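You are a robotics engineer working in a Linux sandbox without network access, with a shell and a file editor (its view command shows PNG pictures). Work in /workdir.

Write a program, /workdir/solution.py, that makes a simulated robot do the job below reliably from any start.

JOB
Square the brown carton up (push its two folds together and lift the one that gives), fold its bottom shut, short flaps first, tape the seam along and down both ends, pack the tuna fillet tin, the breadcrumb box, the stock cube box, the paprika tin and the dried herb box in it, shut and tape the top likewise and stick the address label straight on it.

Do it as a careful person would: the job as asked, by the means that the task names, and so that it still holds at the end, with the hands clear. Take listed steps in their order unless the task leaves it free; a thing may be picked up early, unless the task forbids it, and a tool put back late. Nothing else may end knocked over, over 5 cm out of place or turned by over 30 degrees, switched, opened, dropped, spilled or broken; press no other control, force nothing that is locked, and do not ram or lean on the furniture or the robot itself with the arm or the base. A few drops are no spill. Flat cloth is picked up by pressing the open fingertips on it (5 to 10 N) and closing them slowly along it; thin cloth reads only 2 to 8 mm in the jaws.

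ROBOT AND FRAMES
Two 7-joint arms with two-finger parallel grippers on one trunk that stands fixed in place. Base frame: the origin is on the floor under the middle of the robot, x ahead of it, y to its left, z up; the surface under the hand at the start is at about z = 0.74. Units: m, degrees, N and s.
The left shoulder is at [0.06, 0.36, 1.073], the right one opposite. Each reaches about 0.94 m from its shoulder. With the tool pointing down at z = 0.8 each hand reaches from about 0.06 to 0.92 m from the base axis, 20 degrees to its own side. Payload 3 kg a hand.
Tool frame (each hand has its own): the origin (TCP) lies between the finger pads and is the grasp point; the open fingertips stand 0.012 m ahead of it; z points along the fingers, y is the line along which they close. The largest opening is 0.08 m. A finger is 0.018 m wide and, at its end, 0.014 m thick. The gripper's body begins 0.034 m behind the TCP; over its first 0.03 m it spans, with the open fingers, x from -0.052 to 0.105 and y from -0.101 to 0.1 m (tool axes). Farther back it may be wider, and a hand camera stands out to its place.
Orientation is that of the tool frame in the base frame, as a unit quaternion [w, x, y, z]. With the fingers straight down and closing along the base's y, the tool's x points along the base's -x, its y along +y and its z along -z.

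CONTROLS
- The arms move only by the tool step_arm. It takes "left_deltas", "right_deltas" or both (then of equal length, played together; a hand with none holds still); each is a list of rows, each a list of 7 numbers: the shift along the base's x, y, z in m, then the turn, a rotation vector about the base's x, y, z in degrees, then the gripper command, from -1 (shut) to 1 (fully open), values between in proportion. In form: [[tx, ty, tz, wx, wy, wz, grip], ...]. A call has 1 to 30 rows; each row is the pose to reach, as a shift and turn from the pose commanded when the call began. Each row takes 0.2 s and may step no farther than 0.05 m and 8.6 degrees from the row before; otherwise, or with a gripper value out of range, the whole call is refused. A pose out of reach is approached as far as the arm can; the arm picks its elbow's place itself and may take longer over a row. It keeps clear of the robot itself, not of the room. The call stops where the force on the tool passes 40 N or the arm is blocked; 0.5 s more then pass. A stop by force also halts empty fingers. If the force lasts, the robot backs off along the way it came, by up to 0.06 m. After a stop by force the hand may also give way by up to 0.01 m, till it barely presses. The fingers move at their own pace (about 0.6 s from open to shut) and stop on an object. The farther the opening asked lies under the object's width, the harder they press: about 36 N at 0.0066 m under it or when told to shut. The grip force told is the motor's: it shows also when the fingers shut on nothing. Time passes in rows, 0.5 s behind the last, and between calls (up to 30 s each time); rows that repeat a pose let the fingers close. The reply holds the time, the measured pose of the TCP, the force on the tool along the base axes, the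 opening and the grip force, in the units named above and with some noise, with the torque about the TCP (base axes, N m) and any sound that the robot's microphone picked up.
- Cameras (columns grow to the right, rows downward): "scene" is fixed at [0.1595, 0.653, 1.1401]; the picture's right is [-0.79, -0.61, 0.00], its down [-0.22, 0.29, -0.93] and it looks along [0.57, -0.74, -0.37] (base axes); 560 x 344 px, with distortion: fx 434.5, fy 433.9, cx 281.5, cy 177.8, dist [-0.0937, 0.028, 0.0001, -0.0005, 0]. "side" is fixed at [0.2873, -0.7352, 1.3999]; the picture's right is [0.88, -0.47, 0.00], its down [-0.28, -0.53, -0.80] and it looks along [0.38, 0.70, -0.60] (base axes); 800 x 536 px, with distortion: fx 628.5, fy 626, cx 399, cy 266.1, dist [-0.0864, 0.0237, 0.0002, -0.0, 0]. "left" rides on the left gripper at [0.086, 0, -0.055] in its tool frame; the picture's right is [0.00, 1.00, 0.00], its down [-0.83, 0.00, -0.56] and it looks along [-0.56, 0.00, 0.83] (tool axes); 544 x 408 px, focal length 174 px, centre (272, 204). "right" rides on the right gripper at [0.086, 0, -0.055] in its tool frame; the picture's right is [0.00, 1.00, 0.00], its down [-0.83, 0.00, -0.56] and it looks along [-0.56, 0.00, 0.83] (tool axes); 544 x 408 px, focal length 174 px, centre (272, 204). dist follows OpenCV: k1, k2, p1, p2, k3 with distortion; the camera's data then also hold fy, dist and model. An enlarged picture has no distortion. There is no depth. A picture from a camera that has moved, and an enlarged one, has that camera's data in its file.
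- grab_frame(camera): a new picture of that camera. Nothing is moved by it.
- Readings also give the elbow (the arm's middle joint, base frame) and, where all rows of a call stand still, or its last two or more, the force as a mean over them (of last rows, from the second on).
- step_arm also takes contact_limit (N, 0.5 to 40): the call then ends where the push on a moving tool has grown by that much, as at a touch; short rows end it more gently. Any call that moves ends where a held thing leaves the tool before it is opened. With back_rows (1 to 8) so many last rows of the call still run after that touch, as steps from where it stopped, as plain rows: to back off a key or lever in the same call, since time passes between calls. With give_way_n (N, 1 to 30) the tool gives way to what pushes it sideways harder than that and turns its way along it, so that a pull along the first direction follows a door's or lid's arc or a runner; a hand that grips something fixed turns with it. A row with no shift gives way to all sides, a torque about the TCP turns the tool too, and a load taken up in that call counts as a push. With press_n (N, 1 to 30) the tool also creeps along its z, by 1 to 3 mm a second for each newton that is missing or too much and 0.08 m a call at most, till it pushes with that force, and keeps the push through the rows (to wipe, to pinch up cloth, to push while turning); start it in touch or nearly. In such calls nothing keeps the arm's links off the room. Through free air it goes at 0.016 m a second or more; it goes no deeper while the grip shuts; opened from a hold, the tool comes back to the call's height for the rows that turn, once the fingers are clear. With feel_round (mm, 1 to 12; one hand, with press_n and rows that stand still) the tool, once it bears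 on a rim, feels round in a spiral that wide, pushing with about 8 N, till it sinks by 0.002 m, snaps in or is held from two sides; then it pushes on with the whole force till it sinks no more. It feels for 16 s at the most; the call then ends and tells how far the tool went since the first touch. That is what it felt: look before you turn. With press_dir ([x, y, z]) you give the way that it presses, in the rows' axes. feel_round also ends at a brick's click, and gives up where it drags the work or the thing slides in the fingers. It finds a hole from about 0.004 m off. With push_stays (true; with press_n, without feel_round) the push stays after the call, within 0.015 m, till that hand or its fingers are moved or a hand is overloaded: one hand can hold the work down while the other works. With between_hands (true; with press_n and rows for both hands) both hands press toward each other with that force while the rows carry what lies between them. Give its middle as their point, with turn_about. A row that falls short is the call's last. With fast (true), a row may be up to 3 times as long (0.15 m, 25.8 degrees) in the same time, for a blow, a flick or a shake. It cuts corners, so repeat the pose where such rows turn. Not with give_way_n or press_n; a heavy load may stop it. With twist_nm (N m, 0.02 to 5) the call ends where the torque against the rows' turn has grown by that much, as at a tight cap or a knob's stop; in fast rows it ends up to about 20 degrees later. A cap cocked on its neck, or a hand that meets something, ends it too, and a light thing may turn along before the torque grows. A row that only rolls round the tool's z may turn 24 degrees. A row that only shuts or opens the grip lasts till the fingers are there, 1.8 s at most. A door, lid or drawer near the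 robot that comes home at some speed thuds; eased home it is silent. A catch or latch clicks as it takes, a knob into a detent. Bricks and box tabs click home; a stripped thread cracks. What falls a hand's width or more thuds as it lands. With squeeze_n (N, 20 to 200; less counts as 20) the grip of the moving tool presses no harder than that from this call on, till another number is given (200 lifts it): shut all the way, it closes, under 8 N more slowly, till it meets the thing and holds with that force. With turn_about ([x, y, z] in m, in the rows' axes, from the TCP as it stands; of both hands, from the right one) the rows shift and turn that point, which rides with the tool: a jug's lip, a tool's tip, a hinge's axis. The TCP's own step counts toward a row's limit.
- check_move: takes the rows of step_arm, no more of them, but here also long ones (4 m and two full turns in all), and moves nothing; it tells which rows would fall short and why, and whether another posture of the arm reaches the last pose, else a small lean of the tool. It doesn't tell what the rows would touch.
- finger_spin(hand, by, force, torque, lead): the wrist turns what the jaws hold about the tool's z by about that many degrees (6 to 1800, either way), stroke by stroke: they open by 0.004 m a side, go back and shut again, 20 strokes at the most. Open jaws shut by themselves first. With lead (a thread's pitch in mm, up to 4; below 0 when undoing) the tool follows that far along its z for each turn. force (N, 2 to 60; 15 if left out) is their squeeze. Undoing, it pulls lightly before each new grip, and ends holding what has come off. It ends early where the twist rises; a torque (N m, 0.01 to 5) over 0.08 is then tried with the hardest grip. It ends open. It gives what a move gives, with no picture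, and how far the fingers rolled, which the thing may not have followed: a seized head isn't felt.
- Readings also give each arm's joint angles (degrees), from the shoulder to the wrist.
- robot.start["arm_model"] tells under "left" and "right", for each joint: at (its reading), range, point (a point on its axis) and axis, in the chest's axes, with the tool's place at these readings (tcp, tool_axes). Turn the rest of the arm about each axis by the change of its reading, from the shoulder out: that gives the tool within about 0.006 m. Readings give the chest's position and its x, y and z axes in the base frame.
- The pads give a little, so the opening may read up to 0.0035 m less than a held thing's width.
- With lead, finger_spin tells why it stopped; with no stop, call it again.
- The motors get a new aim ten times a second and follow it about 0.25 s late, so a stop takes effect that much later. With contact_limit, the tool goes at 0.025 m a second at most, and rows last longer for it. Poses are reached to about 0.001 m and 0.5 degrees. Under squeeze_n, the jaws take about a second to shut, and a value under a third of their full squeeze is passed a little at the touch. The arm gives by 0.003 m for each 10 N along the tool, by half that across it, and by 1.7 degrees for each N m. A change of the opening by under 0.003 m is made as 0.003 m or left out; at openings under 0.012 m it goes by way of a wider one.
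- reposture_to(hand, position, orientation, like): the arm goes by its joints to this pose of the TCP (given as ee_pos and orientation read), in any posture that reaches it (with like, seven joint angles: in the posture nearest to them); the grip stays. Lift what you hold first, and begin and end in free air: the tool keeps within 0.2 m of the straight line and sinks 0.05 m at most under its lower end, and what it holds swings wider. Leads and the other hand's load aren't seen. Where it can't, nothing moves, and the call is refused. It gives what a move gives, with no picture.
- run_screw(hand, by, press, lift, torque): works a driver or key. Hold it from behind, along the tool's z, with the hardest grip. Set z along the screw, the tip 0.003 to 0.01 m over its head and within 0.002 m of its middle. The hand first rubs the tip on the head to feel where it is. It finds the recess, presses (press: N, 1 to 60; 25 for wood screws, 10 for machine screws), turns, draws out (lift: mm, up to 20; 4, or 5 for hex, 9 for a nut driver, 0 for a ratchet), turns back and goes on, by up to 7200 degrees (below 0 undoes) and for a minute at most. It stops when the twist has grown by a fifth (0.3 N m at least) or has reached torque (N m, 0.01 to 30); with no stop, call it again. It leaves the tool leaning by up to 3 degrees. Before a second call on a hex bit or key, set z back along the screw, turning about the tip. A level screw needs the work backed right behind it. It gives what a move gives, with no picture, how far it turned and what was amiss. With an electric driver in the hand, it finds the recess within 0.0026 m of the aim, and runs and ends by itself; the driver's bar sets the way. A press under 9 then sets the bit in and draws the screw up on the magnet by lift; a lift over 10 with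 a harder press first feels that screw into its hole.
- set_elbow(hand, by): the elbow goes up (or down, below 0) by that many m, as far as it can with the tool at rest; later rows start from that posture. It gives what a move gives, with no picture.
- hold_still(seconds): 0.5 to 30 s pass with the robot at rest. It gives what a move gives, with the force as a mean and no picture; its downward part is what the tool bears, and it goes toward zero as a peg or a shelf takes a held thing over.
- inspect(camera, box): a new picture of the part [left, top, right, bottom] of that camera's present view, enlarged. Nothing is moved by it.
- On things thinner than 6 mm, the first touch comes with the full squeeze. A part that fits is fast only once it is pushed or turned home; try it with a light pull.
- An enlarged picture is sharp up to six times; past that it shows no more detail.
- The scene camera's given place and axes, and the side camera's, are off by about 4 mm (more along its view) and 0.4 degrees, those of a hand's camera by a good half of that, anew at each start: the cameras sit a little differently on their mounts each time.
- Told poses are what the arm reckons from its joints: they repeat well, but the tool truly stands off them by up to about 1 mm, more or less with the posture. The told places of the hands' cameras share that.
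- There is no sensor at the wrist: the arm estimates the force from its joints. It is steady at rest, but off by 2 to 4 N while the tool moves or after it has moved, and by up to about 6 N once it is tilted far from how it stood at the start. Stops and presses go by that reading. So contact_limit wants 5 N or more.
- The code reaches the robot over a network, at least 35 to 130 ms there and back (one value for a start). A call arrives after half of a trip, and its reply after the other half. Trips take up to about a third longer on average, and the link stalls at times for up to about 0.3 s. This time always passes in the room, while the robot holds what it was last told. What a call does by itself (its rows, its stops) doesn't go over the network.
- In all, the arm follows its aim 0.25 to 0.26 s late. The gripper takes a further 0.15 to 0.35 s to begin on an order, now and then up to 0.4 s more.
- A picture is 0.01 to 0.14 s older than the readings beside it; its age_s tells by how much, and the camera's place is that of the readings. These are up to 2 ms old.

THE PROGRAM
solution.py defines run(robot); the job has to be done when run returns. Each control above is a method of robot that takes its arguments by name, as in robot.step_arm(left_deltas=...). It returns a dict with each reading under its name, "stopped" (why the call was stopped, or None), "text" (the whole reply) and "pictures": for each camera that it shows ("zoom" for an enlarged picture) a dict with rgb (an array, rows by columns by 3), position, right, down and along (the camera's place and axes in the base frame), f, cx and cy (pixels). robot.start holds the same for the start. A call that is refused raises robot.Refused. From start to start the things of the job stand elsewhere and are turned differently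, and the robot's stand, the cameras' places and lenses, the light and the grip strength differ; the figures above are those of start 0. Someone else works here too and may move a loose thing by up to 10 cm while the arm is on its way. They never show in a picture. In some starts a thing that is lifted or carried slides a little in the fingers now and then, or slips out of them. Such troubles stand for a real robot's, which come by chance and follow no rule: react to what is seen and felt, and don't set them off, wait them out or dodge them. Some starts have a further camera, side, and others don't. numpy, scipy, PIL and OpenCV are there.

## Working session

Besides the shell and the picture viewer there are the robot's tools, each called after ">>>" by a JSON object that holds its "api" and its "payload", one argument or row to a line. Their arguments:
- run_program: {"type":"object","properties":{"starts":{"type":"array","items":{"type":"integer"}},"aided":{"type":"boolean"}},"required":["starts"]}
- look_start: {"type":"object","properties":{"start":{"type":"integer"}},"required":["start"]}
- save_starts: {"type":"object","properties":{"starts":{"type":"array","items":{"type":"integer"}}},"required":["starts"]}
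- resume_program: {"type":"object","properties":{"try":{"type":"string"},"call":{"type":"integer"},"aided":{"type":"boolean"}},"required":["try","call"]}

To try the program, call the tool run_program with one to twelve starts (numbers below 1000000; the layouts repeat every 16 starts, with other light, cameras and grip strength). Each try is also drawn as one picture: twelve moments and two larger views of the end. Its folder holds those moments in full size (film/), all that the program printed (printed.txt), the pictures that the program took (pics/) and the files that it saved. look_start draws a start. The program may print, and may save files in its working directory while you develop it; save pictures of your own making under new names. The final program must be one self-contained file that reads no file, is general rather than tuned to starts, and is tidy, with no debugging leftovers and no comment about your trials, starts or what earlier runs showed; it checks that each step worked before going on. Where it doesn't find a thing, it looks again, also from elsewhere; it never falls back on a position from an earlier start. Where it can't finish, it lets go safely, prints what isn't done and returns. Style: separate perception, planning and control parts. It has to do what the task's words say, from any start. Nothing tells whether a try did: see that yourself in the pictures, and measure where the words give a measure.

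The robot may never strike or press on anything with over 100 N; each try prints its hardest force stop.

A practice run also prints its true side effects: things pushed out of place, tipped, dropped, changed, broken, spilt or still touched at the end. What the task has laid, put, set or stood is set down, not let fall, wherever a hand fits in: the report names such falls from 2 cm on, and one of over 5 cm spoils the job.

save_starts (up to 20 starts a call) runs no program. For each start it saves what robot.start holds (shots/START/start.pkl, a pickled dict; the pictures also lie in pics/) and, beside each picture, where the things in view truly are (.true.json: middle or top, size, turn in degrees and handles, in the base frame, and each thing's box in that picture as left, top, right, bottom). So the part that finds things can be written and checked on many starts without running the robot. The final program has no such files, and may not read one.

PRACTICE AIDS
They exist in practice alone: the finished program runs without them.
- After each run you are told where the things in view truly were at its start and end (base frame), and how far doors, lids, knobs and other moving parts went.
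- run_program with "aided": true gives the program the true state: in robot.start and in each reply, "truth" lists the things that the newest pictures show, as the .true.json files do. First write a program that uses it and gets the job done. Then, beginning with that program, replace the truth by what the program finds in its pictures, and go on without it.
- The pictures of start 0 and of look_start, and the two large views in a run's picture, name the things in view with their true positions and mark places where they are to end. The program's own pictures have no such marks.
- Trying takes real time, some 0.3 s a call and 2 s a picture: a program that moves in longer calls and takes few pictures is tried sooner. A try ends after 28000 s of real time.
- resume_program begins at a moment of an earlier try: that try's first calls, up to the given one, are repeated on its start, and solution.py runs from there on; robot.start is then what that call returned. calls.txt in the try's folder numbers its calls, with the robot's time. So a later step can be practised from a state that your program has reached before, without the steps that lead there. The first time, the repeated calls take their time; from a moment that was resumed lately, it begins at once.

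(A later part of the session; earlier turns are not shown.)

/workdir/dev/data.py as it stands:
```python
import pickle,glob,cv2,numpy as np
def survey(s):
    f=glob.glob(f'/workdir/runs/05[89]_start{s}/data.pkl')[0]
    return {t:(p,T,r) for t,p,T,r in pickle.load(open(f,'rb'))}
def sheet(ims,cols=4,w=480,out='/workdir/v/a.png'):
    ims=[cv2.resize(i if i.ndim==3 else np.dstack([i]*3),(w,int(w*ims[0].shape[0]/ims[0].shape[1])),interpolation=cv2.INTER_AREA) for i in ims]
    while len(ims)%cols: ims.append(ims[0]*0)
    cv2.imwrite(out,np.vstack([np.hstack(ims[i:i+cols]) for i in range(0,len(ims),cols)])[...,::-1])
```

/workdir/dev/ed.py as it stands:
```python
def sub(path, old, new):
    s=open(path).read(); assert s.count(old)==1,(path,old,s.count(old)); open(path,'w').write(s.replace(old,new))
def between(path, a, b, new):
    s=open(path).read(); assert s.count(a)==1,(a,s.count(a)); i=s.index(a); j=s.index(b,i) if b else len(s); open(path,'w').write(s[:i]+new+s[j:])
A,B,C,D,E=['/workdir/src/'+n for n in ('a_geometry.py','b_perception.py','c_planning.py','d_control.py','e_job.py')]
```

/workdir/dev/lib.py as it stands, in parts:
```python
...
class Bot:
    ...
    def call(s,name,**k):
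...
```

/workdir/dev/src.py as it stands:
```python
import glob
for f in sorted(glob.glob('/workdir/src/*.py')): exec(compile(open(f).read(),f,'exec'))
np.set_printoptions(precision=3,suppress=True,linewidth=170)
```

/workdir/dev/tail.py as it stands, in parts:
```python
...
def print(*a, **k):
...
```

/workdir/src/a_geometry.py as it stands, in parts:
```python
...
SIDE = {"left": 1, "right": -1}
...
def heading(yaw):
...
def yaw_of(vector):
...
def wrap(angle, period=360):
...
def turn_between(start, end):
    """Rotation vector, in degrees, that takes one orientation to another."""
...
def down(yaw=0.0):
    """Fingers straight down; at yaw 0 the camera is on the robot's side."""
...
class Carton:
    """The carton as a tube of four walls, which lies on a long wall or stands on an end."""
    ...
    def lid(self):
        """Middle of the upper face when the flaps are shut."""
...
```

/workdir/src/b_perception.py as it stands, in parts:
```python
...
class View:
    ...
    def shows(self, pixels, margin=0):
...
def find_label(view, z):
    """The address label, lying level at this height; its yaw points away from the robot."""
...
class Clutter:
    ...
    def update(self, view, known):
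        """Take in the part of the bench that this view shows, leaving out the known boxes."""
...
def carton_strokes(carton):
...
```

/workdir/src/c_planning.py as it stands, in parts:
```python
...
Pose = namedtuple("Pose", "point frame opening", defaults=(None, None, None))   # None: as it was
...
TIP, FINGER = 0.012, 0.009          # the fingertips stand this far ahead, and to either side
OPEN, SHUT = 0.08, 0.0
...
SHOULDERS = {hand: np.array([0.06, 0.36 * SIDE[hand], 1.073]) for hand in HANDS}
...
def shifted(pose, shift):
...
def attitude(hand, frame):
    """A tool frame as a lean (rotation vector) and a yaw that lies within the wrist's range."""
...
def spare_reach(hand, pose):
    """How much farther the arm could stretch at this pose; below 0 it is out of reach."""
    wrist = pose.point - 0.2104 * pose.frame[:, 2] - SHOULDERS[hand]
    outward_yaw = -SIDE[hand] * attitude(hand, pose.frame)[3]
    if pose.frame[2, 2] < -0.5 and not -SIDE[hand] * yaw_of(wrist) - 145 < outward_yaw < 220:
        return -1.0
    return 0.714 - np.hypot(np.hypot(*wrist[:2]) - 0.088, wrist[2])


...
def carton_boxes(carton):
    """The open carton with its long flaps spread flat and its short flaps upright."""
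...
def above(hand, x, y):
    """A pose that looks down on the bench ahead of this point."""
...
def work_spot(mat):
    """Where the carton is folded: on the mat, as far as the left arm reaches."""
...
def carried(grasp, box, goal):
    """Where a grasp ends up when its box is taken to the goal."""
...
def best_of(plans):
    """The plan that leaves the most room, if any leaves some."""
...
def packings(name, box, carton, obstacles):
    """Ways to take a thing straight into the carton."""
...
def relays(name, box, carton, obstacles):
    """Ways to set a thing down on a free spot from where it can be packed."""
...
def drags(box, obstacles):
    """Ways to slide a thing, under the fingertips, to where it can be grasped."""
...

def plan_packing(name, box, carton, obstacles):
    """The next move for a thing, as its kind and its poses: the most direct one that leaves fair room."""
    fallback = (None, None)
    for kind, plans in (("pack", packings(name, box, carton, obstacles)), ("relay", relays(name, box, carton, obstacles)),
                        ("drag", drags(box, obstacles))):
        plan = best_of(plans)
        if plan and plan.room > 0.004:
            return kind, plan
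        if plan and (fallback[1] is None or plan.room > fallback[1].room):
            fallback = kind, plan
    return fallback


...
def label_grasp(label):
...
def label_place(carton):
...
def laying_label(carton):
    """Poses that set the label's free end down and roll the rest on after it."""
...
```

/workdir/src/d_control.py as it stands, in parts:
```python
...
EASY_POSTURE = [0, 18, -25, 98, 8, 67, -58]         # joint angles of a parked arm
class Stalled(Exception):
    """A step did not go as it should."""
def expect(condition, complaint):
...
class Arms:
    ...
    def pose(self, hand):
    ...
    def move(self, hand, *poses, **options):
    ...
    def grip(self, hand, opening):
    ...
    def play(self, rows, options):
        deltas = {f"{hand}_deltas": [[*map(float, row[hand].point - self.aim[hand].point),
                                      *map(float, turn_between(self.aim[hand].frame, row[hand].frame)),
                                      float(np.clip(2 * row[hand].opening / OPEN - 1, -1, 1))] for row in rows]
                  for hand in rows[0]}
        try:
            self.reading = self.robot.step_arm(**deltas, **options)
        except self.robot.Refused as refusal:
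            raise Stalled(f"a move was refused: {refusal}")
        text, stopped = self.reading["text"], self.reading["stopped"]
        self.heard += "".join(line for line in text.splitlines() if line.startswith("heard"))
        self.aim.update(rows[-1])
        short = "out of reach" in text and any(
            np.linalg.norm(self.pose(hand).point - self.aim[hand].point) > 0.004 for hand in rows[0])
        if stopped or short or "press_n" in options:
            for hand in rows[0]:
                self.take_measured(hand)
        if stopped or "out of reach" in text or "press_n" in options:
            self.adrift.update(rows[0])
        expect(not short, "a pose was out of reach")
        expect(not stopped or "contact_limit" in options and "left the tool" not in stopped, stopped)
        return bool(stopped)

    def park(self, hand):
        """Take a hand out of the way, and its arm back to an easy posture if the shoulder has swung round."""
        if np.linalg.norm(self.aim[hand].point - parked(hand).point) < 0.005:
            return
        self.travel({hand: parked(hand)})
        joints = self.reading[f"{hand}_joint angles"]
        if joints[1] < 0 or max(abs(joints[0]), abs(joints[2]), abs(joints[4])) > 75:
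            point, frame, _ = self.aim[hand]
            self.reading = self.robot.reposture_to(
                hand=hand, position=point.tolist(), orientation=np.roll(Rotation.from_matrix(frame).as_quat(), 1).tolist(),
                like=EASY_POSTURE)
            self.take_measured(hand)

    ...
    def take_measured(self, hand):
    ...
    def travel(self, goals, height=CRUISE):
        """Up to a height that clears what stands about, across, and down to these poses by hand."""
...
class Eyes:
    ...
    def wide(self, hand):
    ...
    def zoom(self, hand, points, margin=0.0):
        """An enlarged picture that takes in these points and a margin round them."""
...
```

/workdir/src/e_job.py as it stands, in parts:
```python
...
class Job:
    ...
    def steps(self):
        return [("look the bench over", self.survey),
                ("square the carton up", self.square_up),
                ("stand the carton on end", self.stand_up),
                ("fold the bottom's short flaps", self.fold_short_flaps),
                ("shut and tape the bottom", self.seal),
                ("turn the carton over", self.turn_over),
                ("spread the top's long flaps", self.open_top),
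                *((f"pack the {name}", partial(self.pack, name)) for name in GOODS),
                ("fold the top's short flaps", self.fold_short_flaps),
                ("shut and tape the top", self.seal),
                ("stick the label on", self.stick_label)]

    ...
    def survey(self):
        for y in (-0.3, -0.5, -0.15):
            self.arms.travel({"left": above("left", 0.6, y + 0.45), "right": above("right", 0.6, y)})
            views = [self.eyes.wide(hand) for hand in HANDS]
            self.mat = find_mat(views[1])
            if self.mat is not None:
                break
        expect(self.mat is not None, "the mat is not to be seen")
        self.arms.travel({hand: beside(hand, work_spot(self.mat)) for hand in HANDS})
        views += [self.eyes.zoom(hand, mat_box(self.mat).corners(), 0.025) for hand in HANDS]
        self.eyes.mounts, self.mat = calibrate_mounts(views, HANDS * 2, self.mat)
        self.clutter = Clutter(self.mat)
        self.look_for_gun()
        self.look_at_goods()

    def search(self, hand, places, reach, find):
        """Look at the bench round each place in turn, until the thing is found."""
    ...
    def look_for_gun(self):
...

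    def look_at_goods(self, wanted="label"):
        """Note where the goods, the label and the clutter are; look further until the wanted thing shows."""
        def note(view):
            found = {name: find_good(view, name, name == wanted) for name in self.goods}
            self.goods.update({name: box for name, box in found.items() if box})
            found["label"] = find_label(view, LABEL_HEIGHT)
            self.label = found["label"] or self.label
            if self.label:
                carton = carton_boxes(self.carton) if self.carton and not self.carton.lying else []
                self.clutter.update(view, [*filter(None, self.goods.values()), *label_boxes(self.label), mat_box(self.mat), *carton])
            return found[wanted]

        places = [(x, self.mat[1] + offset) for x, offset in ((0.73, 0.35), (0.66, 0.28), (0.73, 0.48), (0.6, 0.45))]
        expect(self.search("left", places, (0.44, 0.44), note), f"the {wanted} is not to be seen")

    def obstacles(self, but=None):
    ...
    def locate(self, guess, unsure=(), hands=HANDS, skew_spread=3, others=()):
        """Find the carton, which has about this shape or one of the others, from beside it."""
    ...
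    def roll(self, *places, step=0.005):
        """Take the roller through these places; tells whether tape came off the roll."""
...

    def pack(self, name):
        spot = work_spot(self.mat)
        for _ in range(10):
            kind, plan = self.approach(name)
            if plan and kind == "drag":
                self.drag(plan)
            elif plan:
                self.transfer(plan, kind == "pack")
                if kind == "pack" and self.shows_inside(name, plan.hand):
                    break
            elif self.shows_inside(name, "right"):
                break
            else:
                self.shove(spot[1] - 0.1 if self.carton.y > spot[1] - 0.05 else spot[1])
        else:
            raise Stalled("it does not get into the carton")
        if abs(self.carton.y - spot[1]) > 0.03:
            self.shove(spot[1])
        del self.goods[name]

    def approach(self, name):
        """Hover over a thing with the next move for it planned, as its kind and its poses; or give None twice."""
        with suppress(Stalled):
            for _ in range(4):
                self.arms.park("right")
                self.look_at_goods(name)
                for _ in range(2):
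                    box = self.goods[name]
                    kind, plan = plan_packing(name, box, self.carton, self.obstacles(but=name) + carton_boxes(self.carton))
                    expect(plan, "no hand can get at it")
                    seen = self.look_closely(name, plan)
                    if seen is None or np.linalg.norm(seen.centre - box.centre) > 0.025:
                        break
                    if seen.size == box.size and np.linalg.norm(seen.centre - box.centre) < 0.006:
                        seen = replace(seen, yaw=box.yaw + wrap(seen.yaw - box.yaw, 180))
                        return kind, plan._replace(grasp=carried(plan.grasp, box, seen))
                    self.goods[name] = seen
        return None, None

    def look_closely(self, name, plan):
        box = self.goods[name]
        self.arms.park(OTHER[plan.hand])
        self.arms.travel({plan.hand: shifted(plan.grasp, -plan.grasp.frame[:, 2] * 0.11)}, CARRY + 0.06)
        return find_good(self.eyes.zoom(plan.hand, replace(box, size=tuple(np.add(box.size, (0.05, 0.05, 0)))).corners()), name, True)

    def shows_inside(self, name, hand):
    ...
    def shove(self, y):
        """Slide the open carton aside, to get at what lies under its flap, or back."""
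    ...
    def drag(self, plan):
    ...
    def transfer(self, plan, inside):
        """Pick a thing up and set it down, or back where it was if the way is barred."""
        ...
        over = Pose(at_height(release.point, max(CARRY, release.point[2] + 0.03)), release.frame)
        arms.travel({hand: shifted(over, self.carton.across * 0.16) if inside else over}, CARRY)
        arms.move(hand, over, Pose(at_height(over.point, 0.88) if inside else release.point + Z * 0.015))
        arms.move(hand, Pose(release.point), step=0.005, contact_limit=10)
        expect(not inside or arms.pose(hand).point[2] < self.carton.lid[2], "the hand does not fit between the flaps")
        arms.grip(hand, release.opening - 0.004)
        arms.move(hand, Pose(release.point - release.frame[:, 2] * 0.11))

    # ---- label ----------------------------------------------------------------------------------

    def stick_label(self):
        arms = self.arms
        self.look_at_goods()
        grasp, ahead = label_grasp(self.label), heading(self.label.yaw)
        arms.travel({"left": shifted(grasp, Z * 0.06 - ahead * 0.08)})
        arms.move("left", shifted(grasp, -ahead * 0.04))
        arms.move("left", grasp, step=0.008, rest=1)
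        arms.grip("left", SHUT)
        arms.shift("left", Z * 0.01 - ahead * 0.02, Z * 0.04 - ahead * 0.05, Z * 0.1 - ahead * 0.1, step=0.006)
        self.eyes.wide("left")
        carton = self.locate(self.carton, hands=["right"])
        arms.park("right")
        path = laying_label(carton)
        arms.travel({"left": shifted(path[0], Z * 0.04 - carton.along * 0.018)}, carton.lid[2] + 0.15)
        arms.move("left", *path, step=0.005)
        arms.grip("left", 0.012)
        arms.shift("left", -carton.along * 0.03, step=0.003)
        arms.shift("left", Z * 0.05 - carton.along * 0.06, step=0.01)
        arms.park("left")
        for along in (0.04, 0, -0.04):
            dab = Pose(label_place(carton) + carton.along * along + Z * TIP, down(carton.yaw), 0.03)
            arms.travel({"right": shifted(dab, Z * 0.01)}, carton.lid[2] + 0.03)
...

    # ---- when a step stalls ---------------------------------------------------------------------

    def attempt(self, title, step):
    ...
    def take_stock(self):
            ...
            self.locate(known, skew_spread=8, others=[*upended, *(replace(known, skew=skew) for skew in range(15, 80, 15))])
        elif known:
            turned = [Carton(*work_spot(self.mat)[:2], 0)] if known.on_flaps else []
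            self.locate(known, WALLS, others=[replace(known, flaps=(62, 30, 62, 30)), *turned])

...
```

```bash
cd /workdir && ls runs/079_start2; sed -n 474,481p runs/079_start2/calls.txt | cut -c1-400; grep -E "^\s+\[(47[2-9])\]" runs/079_start2/log.txt; grep -E "^\s+\[(47[0-9])\]" runs/079_start6/log.txt | tail -8; grep -E "^\s+\[(216|233)\]" runs/079_start4/log.txt; cat dev/kin.py
```

```text
calls.txt
data.pkl
film
film.png
log.txt
pics
printed.txt
solution.py
state0.pkl
state1.pkl
state10.pkl
state11.pkl
state12.pkl
state13.pkl
state14.pkl
state2.pkl
state3.pkl
state4.pkl
state5.pkl
state6.pkl
state7.pkl
state8.pkl
state9.pkl
474 1015.2 s step_arm
475 1017.8 s step_arm
476 1020.0 s step_arm
477 1028.3 s step_arm
478 1030.3 s step_arm
479 1036.4 s step_arm
480 1036.5 s inspect
481 1036.7 s inspect
  [472] stick_label L p[ 0.605 -0.261  0.976] F[ 1  2 -1] o0 g41 q40,50,22,70,-70,54,2 
  [473] stick_label L p[ 0.586 -0.262  0.87 ] F[2 3 0] o0 g42 q43,56,18,71,-76,49,12 
  [474] stick_label L p[ 0.585 -0.261  0.87 ] F[0 1 0] o12 g0 q43,56,18,72,-76,49,12 
  [475] stick_label L p[ 0.555 -0.263  0.87 ] F[ 0  1 -1] o12 g0 q44,53,18,77,-76,50,16 
  [476] stick_label L p[ 0.496 -0.263  0.92 ] F[ 1  1 -1] o12 g0 q46,43,20,87,-74,53,18 
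  [478] let_go L p[0.591 0.62  1.16 ] F[-1  1 -1] o12 g0 q-10,5,-18,99,2,76,-67 
  [479] let_go L p[0.619 0.748 1.214] F[0 0 0] o12 g0 q-29,44,-19,30,14,115,-72 left hand out of reach, approached as far as the arm can: row 6 (row 6: the arm is stretched; short by 0.025 m and 2.0 degrees) 
  [471] locate R p[ 0.636 -0.46   1.111] F[-1 -2 -2] o80 g0 q-7,8,-9,102,21,76,-113 
  [474] stick_label R p[ 0.64  -0.62   1.081] F[ 0 -1 -1] o80 g0 q-8,16,-18,97,5,68,-68 
  [475] stick_label L p[ 0.606 -0.261  0.978] F[-1  2  3] o0 g35 q38,50,26,69,-73,56,2 
  [476] stick_label L p[ 0.586 -0.261  0.87 ] F[2 2 3] o0 g35 q41,57,21,71,-78,51,12 
  [477] stick_label L p[ 0.586 -0.26   0.871] F[0 1 2] o12 g0 q41,57,21,71,-78,51,12 
  [478] stick_label L p[ 0.556 -0.262  0.871] F[1 0 2] o12 g0 q41,54,23,76,-80,53,16 
  [479] stick_label L p[ 0.496 -0.263  0.921] F[-1  3  2] o12 g0 q42,44,25,87,-77,56,19 
  [216] look_closely R p[0.567 0.222 0.961] F[ 1  0 -1] o69 g0 q82,79,-87,55,80,94,118 right hand out of reach, approached as far as the arm can: row 23 (row 23: joint 7 at its end (1 is at the shoulder); short by 0.005 m and 1.0 degrees 
  [233] look_closely R p[0.565 0.224 0.96 ] F[ 1  1 -1] o69 g0 q82,78,-85,55,78,93,119 right hand out of reach, approached as far as the arm can: row 23 (row 23: joint 7 at its end (1 is at the shoulder); short by 0.005 m and 1.0 degrees 
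import numpy as np, pickle
from lib import *
S0=pickle.load(open('/workdir/shots/0/start.pkl','rb'))
def rodr(a,t):
    K=np.array([[0,-a[2],a[1]],[a[2],0,-a[0]],[-a[1],a[0],0]]); return np.eye(3)+np.sin(t)*K+(1-np.cos(t))*K@K
class Arm:
    def __init__(s,h,start=S0):
        m=start['arm_model'][h]; s.h=h; s.at=np.array(m['at']); s.rng=np.array(m['range']); o=np.array(start['chest position']); C=np.array(start['chest axes']).T
        s.pt=[o+C@np.array(p) for p in m['point']]; s.ax=[unit(C@np.array(a)) for a in m['axis']]
        s.p0=o+C@np.array(m['tcp']); s.R0=C@np.array(m['tool_axes']).T
    def fk(s,q,full=False):
        R=np.eye(3); t=np.zeros(3); P=[];A=[]
        for i in range(7):
            P.append(R@s.pt[i]+t); A.append(R@s.ax[i])
            Q=rodr(s.ax[i],np.radians(q[i]-s.at[i])); t=R@(s.pt[i]-Q@s.pt[i])+t; R=R@Q
        p=R@s.p0+t; Rt=R@s.R0
        return (p,Rt,np.array(P),np.array(A)) if full else (p,Rt)
    def margin(s,q): return np.min(np.minimum(q-s.rng[:,0],s.rng[:,1]-q))
    def ik(s,p,R,q0,it=60,null=0.0):
        q=np.array(q0,float); mid=s.rng.mean(1); half=(s.rng[:,1]-s.rng[:,0])/2
        for k in range(it):
            pp,RR,P,A=s.fk(q,True)
            e=np.r_[p-pp,0.3*Rot.from_matrix(R@RR.T).as_rotvec()]
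            if np.linalg.norm(e)<2e-4 and (null==0 or k>it-10): break
            J=np.vstack([np.cross(A,pp-P).T,0.3*A.T]); n=np.linalg.norm(e)
            if n>0.1: e=e*0.1/n
            Ji=J.T@np.linalg.inv(J@J.T+1e-4*np.eye(6)); dq=Ji@e
            if null and k<it-12:
                g=-((q-mid)/half)**7; dq=dq+(np.eye(7)-Ji@J)@g*null
            q=np.clip(q+np.degrees(dq),s.rng[:,0],s.rng[:,1])
        pp,RR=s.fk(q); return q,np.linalg.norm(p-pp)+0.3*np.linalg.norm(Rot.from_matrix(R@RR.T).as_rotvec())
    def all(s,p,R,n=20,seed=0):
        rg=np.random.default_rng(seed); out=[]
        for i in range(n):
            q0=s.at if i==0 else s.rng[:,0]+(s.rng[:,1]-s.rng[:,0])*(0.1+0.8*rg.random(7))
            q,e=s.ik(p,R,q0,null=0.3)
            if e<1e-3 and not any(np.abs(q-o).max()<15 for o in out): out.append(q)
        return sorted(out,key=lambda q:-s.margin(q))
    def path(s,poses,q0=None,null=0.15):
        q=s.at if q0 is None else q0; out=[]
        for p,R in poses:
            q,e=s.ik(p,R,q,it=20,null=null); out.append((q,e))
        return out
def interp(wps,v=0.03,w=8):
    out=[wps[0]]
    for (p0,R0),(p1,R1) in zip(wps,wps[1:]):
        d=Rot.from_matrix(R1@R0.T).as_rotvec(); n=max(1,int(np.ceil(max(np.linalg.norm(p1-p0)/v,np.degrees(np.linalg.norm(d))/w))))
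        out+=[(p0+(p1-p0)*i/n,Rot.from_rotvec(d*i/n).as_matrix()@R0) for i in range(1,n+1)]
    return out
ARM={h:Arm(h) for h in('left','right')}
```

```bash
cd /workdir/dev && cat > t_q7.py <<'EOF'
import re,glob,kin
exec(open('/workdir/dev/src.py').read())
rows={'left':[],'right':[]}
for f in glob.glob('/workdir/runs/07[6-9]*/log.txt')+glob.glob('/workdir/runs/08*/log.txt'):
    for l in open(f):
        for H,q in re.findall(r' ([LR]) p\[.*?q([-\d,]+)',l):
            h={'L':'left','R':'right'}[H]; q=np.array(q.split(','),float); p,R=kin.ARM[h].fk(q)
            if R[2,2]<-0.5 and l.split()[1] in('pick','put','drag','look_closely','close_in','shows_inside'):
                w=p-0.2104*R[:,2]-SHOULDERS[h]; oy=-SIDE[h]*attitude(h,R)[3]
                rows[h].append([oy+SIDE[h]*yaw_of(w),oy,-SIDE[h]*yaw_of(w),np.hypot(*w[:2]),p[2],np.degrees(np.arccos(-R[2,2])),*q])
np.set_printoptions(precision=2,threshold=100000)
for h in rows:
    a=np.array(rows[h]); a=a[np.argsort(-a[:,-1])]; print(h,len(a)); 
    seen=[]
    for r in list(a[:150])+list(a[-100:]):
        if not any(np.abs(r-s)[[0,2,-1]].max()<5 for s in seen): seen.append(r); print(np.round(r[:3]).astype(int),r[3:5],np.round(r[5:]).astype(int))
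EOF
python t_q7.py
```

```text
left 374
[-94 -59  34] [0.69 0.89] [ 25  24  42   9  90 -37  31 118]
[-131 -113   18] [0.69 0.88] [  0  42  41 -29  93  24  52 117]
[-106  -90   16] [0.77 0.88] [ 12   0  61  28  60 -22  54 114]
[-105  -90   15] [0.78 0.89] [ 12   8  58  13  60  -6  52 107]
[-89 -58  31] [0.68 0.79] [ 25  34  52  -7  90 -19  17 106]
[-100  -89   11] [0.67 0.88] [ 24  -9  44  26  96  -7  24 102]
[-110  -89   21] [0.63 0.89] [  1  45  30 -26 108  17  47  99]
[-59 -28  32] [0.68 0.78] [ 25  10  56  22  86 -61  28  99]
[-66 -30  36] [0.71 0.88] [ 24  13  51  28  81 -54  42  96]
[-110  -90   20] [0.63 0.79] [  0  41  42 -22 106  25  37  94]
[-79 -60  19] [0.71 0.79] [ 24  -2  62  28  80 -28  23  92]
[-34   0  35] [0.52 0.77] [ 18   4  38  23 121 -75  21  91]
[-63 -29  34] [0.75 0.79] [ 24  16  68  26  63 -56  40  91]
[-75 -60  15] [0.75 0.89] [ 25  -7  60  36  70 -27  37  86]
[-77 -60  17] [0.79 0.79] [ 24   6  83  32  37 -24  44  80]
[-38   0  38] [0.49 0.87] [ 18  -4  19  35 134 -55  23  78]
[-94 -79  15] [0.63 0.88] [  0  60  41 -50 106  40  52  70]
[-34   0  34] [0.52 0.9 ] [ 18  -8  20  38 129 -49  27  69]
[-39   0  38] [0.63 0.77] [  1  11  46  28 106 -34  36  60]
[-30   1  31] [0.59 0.76] [  1   0  42  29 115 -38  32  55]
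[-38   0  38] [0.63 0.87] [  0   5  34  35 109 -27  45  55]
[-31   0  31] [0.58 0.76] [  0   7  40  22 116 -29  29  50]
[-33   0  33] [0.76 0.88] [  1  14  55  29  69 -27  62  45]
[-38  -7  32] [0.68 0.87] [ 19  40  41 -12  95  -7  30  44]
[-37  -1  36] [0.79 1.  ] [ 1 34 65  7 26 -7 90 38]
[-21   1  22] [0.54 0.76] [  0   6  33  14 126 -19  23  34]
[-26   1  27] [0.55 0.78] [  0  17  31   9 126 -11  24  34]
[-23   9  33] [0.7  0.77] [  0  24  51  10  89 -12  41  30]
[-20   1  21] [0.54 0.87] [  1   1  18  20 129 -11  35  28]
[-23  -1  22] [0.55 0.9 ] [  0  24  14  -2 128   0  38  23]
[-22   0  22] [0.69 0.79] [ 0 27 47 -6 92  7 41 18]
[-15  11  27] [0.69 0.84] [ 0 26 41  1 93 -1 46 16]
[-7 22 29] [0.7  0.77] [18 28 57  1 83 -7 22 12]
[-21  -1  21] [0.54 0.9 ] [  0  66  20 -45 128  22  40   6]
[25 64 39] [0.67 0.78] [  1   3  57  42  94 -49  48   2]
[ 1 18 17] [0.67 0.88] [-9223372036854775808                   17                   33                    0                  100                    0                   47                   -1]
[-21   1  22] [0.54 0.79] [  1  55  34 -30 125  36  29  -4]
[33 55 22] [0.65 0.8 ] [ 18 -16  59  44  96 -51  30  -5]
[ 64  39 -24] [0.63 1.08] [  1 -15  14 -10 100   2  65 -65]
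[ 64  39 -24] [0.64 1.08] [  1   3  17 -31  97  10  68 -70]
[83 96 14] [0.77 0.77] [  0   2  66  19  62 -21  55 -74]
[ 64  40 -25] [0.64 1.08] [  1  17  21 -48  97  17  70 -75]
[53 90 37] [0.61 0.78] [ 36  20  49  28 104  44  12 -97]
[58 89 32] [0.57 0.87] [ 36  11  32  30 117  48  19 -99]
[114 132  18] [0.68 0.9 ] [   0   -9   38   32   96  -24   53 -100]
[121 154  33] [0.73 0.98] [   9    6   45   39   76  -36   63 -104]
[133 155  22] [0.69 0.97] [  12  -25   55   66   87  -56   61 -105]
[153 181  29] [0.63 0.77] [  17  -18   65   52   97  -85   46 -106]
[66 91 25] [0.54 0.87] [  36   -4   28   38  125   47   20 -106]
[60 90 31] [0.57 0.78] [  36    6   46   35  114   46   10 -107]
[152 180  28] [0.63 0.9 ] [  17  -25   53   62  102  -73   53 -112]
[129 153  24] [0.64 0.99] [   9   -7   25   34  104  -24   49 -115]
[129 155  26] [0.64 0.98] [   9    8   23   19  104  -15   47 -120]
[187 210  23] [0.56 0.79] [  12   -7   38   26  118  -53   23 -149]
[179 212  33] [0.72 0.78] [  12    6   64   36   76  -54   46 -152]
[189 210  20] [0.69 0.88] [  18  -26   67   64   87  -72   51 -155]
[186 209  24] [0.62 0.89] [  11  -11   34   36  109  -40   38 -160]
[185 210  25] [0.62 0.89] [  11    2   31   23  109  -29   35 -166]
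[190 211  21] [0.56 0.89] [  11   -8   23   27  123  -29   28 -170]
right 907
[-141  -92   49] [0.77 0.96] [  1  82  78 -85  55  78  93 119]
[-120  -90   29] [0.66 0.9 ] [  0  31  31  -2 101   1  48 119]
[-113  -74   39] [0.7  0.87] [  0  28  41  13  89 -11  51 119]
[-130 -113   17] [0.72 0.98] [ 11  30  38 -17  80  24  61 119]
[-137  -99   38] [0.77 0.77] [  1  62  73 -43  60  48  63 119]
[-134  -90   43] [0.7 0.9] [  0  70  42 -33  90  26  56 119]
[-126  -83   44] [0.73 0.88] [  0  58  46 -19  81  16  56 118]
[-140 -115   25] [0.67 0.85] [  0  63  47 -44  98  40  52 117]
[-138 -119   19] [0.73 0.9 ] [ 12  47  53 -40  76  48  63 116]
[-114  -85   29] [0.58 0.88] [  0  26  22   3 120  -2  38 115]
[-122  -80   42] [0.69 0.84] [  1  57  42 -17  94  16  47 113]
[-113  -74   39] [0.7 0.8] [  1  39  48   0  88   0  43 113]
[-123  -98   25] [0.61 0.85] [  0  46  30 -21 114  17  39 112]
[-115  -91   24] [0.73 0.87] [  1  28  46  -6  79   5  56 112]
[-122  -89   33] [0.6  0.88] [  0  60  27 -28 116  19  41 109]
[-113  -84   29] [0.59 0.79] [  0  35  33  -6 118   6  29 109]
[-109  -90   19] [0.78 0.9 ] [ 12  21  55  -3  59  14  71 104]
[-122  -90   32] [0.6  0.79] [  0  57  37 -24 115  27  33 104]
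[-116  -92   25] [0.64 0.89] [  0  52  32 -30 106  21  48 103]
[-95 -66  29] [0.59 0.77] [  0  24  36   5 116  -6  28  99]
[-108  -88   20] [0.7  0.87] [18 13 42 11 90 14 43 99]
[-117  -89   28] [0.57 0.79] [  1  56  35 -26 120  30  32  97]
[-94 -90   4] [0.58 0.95] [  1  14  14 -10 119   3  48  92]
[-101  -89   12] [0.59 0.91] [  0  38  21 -27 118  13  44  92]
[-116  -89   27] [0.57 0.9 ] [ 18  50  21 -20 121  40  36  89]
[-109  -91   18] [0.61 0.9 ] [  1  63  33 -48 113  32  49  88]
[-102  -91   10] [0.59 0.8 ] [  0  33  34 -22 117  22  33  87]
[-94 -90   4] [0.58 0.92] [  0  30  19 -27 120  12  44  86]
[-115  -91   24] [0.55 0.87] [ 19  47  22 -19 124  45  34  83]
[-101  -91   11] [0.59 0.81] [  1  39  36 -28 116  29  34  82]
[-95 -91   3] [0.58 0.82] [  1  26  30 -22 120  20  34  81]
[-89 -90  -1] [0.58 0.96] [  0  32  16 -34 119  12  48  81]
[-98 -89   9] [0.59 0.81] [  0  41  36 -31 117  32  35  77]
[-117  -90   26] [0.57 0.78] [ 18  45  36 -13 117  55  28  76]
[-86 -90  -4] [0.58 0.96] [  0  40  19 -46 118  18  50  74]
[-92 -89   3] [0.58 0.92] [  0  54  27 -53 119  29  48  73]
[-87 -89  -3] [0.58 0.96] [  0  52  24 -58 118  26  52  69]
[-92 -89   3] [0.58 0.83] [  1  47  38 -44 118  40  40  66]
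[-42   1  43] [0.69 0.77] [  1  14  57  35  89 -40  47  64]
[133 157  24] [0.57 0.9 ] [   0  -29   30   55  121  -34   46 -110]
[129 159  30] [0.6 0.9] [   0   -4   27   36  115  -22   45 -114]
[133 156  23] [0.57 0.9 ] [   0  -20   24   44  122  -25   43 -116]
[134 160  27] [0.58 0.9 ] [   1   -4   21   31  121  -17   42 -122]
[139 170  31] [0.67 0.77] [   0   14   49   19   95  -22   40 -126]
[158 180  22] [0.56 0.9 ] [   1  -36   31   59  123  -37   46 -133]
[152 180  27] [0.59 0.9 ] [   1  -11   27   40  117  -24   45 -136]
[157 180  23] [0.57 0.9 ] [   1  -23   25   47  122  -27   43 -139]
[175 179   5] [0.53 0.8 ] [   0  -45   36   46  128  -48   35 -142]
[158 177  19] [0.77 0.78] [  24   13   72    8   53  -26   34 -144]
[168 179  12] [0.54 0.8 ] [   0  -21   30   30  128  -31   29 -146]
[173 180   7] [0.53 0.81] [   1  -31   30   35  129  -36   30 -148]
[161 182  21] [0.61 0.89] [   1   -2   26   24  113  -15   45 -151]
[168 180  13] [0.54 0.88] [   0  -27   20   39  129  -21   37 -153]
[175 180   5] [0.52 0.91] [   1  -61   23   66  131  -32   44 -153]
[173 181   7] [0.53 0.91] [   0  -47   18   54  130  -22   41 -158]
[157 180  23] [0.58 0.9 ] [   0   38   19  -15  121    8   41 -162]
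[167 179  12] [0.51 0.95] [   1  -34    5   46  133   -6   44 -163]
[175 180   5] [0.58 0.81] [   1  -14   31   18  120  -18   32 -163]
[175 182   7] [0.53 0.91] [   0  -25   12   32  131  -10   39 -168]
[161 182  21] [0.6 0.9] [   0   41   24  -21  115   12   43 -169]
[174 181   7] [0.51 0.96] [   0   -5    3   12  133   -1   44 -173]
[174 181   7] [0.53 0.91] [   1   28   12  -21  130    6   40 -178]
[186 198  12] [0.73 0.97] [  16   -2   44   20   76  -11   47 -181]
[173 180   7] [0.53 0.82] [   0   25   24  -17  130   14   28 -183]
[196 211  15] [0.76 0.83] [  17    3   63   20   63  -18   40 -189]
[176 182   5] [0.57 0.81] [   1   27   31  -21  121   20   32 -190]/workdir/dev/t_q7.py:10: RuntimeWarning: invalid value encountered in arccos
  rows[h].append([oy+SIDE[h]*yaw_of(w),oy,-SIDE[h]*yaw_of(w),np.hypot(*w[:2]),p[2],np.degrees(np.arccos(-R[2,2])),*q])
/workdir/dev/t_q7.py:16: RuntimeWarning: invalid value encountered in cast
  if not any(np.abs(r-s)[[0,2,-1]].max()<5 for s in seen): seen.append(r); print(np.round(r[:3]).astype(int),r[3:5],np.round(r[5:]).astype(int))
```

```bash
cd /workdir && cat > /tmp/e.py <<'EOF'
exec(open('/workdir/dev/ed.py').read())
sub(C,"yaw_of(wrist) - 145 < outward_yaw < 220","yaw_of(wrist) - 130 < outward_yaw < 215")
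between(C,'def plan_packing(','# ---- label ---','''def alike(first, second):
    return first.hand == second.hand and np.linalg.norm(first.grasp.point - second.grasp.point) < 0.02 \\
        and np.linalg.norm(turn_between(first.grasp.frame, second.grasp.frame)) < 15


def plan_packing(name, box, carton, obstacles, failed):
    """The next move for a thing, as its kind and its poses: the most direct one that leaves fair room."""
    fallback = (None, None)
    for kind, plans in (("pack", packings(name, box, carton, obstacles)), ("relay", relays(name, box, carton, obstacles)),
                        ("drag", drags(box, obstacles))):
        plan = best_of(plan for plan in plans if not any(alike(plan, other) for other in failed))
        if plan and plan.room > 0.004:
            return kind, plan
        if plan and (fallback[1] is None or plan.room > fallback[1].room):
            fallback = kind, plan
    return fallback


''')
between(E,'    def pack(self, name):','    def look_closely(','''    def pack(self, name):
        spot, tried = work_spot(self.mat), []
        for _ in range(10):
            kind, plan = self.approach(name, tried)
            if plan and kind == "drag":
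                self.drag(plan)
            elif plan:
                self.transfer(plan, kind == "pack")
                if kind == "pack" and self.shows_inside(name, plan.hand):
                    break
            elif self.shows_inside(name, "right"):
                break
            else:
                self.shove(spot[1] - 0.1 if self.carton.y > spot[1] - 0.05 else spot[1])
                tried.clear()
        else:
            raise Stalled("it does not get into the carton")
        if abs(self.carton.y - spot[1]) > 0.03:
            self.shove(spot[1])
        del self.goods[name]

    def approach(self, name, tried):
        """Hover over a thing with a move for it that has not been tried; gives its kind and poses, if there is one."""
        look_round = True
        for _ in range(6):
            if look_round:
                self.arms.park("right")
                if not self.look_at_goods(name):
                    break
            box = self.goods[name]
            kind, plan = plan_packing(name, box, self.carton, self.obstacles(but=name) + carton_boxes(self.carton), tried)
            if plan is None:
                break
            try:
                seen = self.look_closely(name, plan)
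            except Stalled:
                seen = None
            shift = np.linalg.norm(seen.centre - box.centre) if seen else 1.0
            if shift < 0.006 and seen.size == box.size:
                tried.append(plan)
                seen = replace(seen, yaw=box.yaw + wrap(seen.yaw - box.yaw, 180))
                return kind, plan._replace(grasp=carried(plan.grasp, box, seen))
            if seen is None:
                tried.append(plan)
            self.goods[name], look_round = seen or box, shift > 0.025
        return None, None

''')
sub(E,'''        """Note where the goods, the label and the clutter are; look further until the wanted thing shows."""''','''        """Note where the goods, the label and the clutter are; gives the wanted thing, if it shows from anywhere."""''')
sub(E,'''        expect(self.search("left", places, (0.44, 0.44), note), f"the {wanted} is not to be seen")''','''        return self.search("left", places, (0.44, 0.44), note)''')
sub(E,'''        self.look_for_gun()
        self.look_at_goods()
''','''        self.look_for_gun()
        expect(self.look_at_goods("label"), "the label is not to be seen")
''')
sub(E,'def look_at_goods(self, wanted="label"):','def look_at_goods(self, wanted):')

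# control: refusals
sub(D,'''        try:
            self.reading = self.robot.step_arm(**deltas, **options)
        except self.robot.Refused as refusal:
            raise Stalled(f"a move was refused: {refusal}")
        text, stopped = self.reading["text"], self.reading["stopped"]
        self.heard += "".join(line for line in text.splitlines() if line.startswith("heard"))
        self.aim.update(rows[-1])
        short = "out of reach" in text and any(
            np.linalg.norm(self.pose(hand).point - self.aim[hand].point) > 0.004 for hand in rows[0])
        if stopped or short or "press_n" in options:
            for hand in rows[0]:
                self.take_measured(hand)
        if stopped or "out of reach" in text or "press_n" in options:
            self.adrift.update(rows[0])
        expect(not short, "a pose was out of reach")
''','''        taken = self.order("step_arm", **deltas, **options)
        text, stopped = self.reading["text"], self.reading["stopped"]
        self.heard += "".join(line for line in text.splitlines() if line.startswith("heard"))
        self.aim.update(rows[-1])
        doubtful = not taken or "out of reach" in text
        short = doubtful and any(np.linalg.norm(self.pose(hand).point - self.aim[hand].point) > 0.004 for hand in rows[0])
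        if stopped or short or "press_n" in options:
            for hand in rows[0]:
                self.take_measured(hand)
        if stopped or doubtful or "press_n" in options:
            self.adrift.update(rows[0])
        expect(not short, "a pose was not reached")
''')
sub(D,'''    def park(self, hand):''','''    def order(self, control, **arguments):
        """Call a control and keep its readings; tells whether it took the call."""
        try:
            self.reading = getattr(self.robot, control)(**arguments)
            return True
        except self.robot.Refused:
            self.reading = self.robot.hold_still(seconds=0.5)
            return False

    def park(self, hand):''')
sub(D,'''            self.reading = self.robot.reposture_to(
                hand=hand, position=point.tolist(), orientation=np.roll(Rotation.from_matrix(frame).as_quat(), 1).tolist(),
                like=EASY_POSTURE)
''','''            self.order("reposture_to", hand=hand, position=point.tolist(), like=EASY_POSTURE,
                       orientation=np.roll(Rotation.from_matrix(frame).as_quat(), 1).tolist())
''')
# label in two steps
sub(E,'''                ("stick the label on", self.stick_label)]''','''                ("lay the label on the carton", self.lay_label),
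                ("press the label down", self.press_label)]''')
between(E,'    def stick_label(self):','    # ---- when a step stalls','''    def lay_label(self):
        arms = self.arms
        if not self.look_at_goods("label"):
            expect(self.label_on_lid(), "the label is not to be seen")
            return
        grasp, ahead = label_grasp(self.label), heading(self.label.yaw)
        arms.travel({"left": shifted(grasp, Z * 0.06 - ahead * 0.08)})
        arms.move("left", shifted(grasp, -ahead * 0.04))
        arms.move("left", grasp, step=0.008, rest=1)
        arms.grip("left", SHUT)
        arms.shift("left", Z * 0.01 - ahead * 0.02, Z * 0.04 - ahead * 0.05, Z * 0.1 - ahead * 0.1, step=0.006)
        self.eyes.wide("left")
        carton = self.locate(self.carton, hands=["right"])
        arms.park("right")
        path = laying_label(carton)
        arms.travel({"left": shifted(path[0], Z * 0.04 - carton.along * 0.018)}, carton.lid[2] + 0.15)
        arms.move("left", *path, step=0.005)
        arms.grip("left", 0.012)
        arms.shift("left", -carton.along * 0.03, step=0.003)
        arms.shift("left", Z * 0.05 - carton.along * 0.06, step=0.01)
        expect(self.label_on_lid(), "the label does not lie on the carton")

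    def label_on_lid(self):
        self.arms.park("left")
        for back in (0, 0.05):
            self.arms.travel({"right": above("right", self.carton.x - back, self.carton.y)})
            label = find_label(self.eyes.zoom("right", carton_strokes(self.carton)[:, 0]), self.carton.lid[2])
            if label:
                return label
        return None

    def press_label(self):
        """Dab the label down along its length; a wipe would drag the carton."""
        arms, carton = self.arms, self.carton
        for along in (0.04, 0, -0.04):
            dab = Pose(label_place(carton) + carton.along * along + Z * TIP, down(carton.yaw), 0.03)
            arms.travel({"right": shifted(dab, Z * 0.01)}, carton.lid[2] + 0.03)
            arms.move("right", shifted(dab, -Z * 0.003), step=0.004, rest=1)
        label = self.label_on_lid()
        expect(label and abs(label.yaw - carton.yaw) < 6, "the label does not lie straight on the carton")

''')
sub(E,'''        elif known:
            turned =''','''        elif known and self.taped:
            self.locate(known, others=[Carton(*work_spot(self.mat)[:2], 0)] if known.on_flaps else [])
        elif known:
            turned =''')
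EOF
python /tmp/e.py; cat > /tmp/v.py <<'EOF'
import pickle,sys
sys.path.insert(0,'/workdir/dev')
from data import sheet
ims=[]
for r in ('079_start6','079_start12','079_start2','079_start4'):
    for d in pickle.load(open(f'/workdir/runs/{r}/data.pkl','rb')):
        if d['who'][-1:]==['stick_label'] and d['hand']=='left': ims.append(d['picture']['rgb']); print(r,d['call'],d['picture']['rgb'].shape)
sheet(ims[:4],4,400)
EOF
python /tmp/v.py
```

```text
079_start6 470 (408, 544, 3)
079_start12 557 (408, 544, 3)
079_start2 467 (408, 544, 3)
079_start4 893 (408, 544, 3)
```

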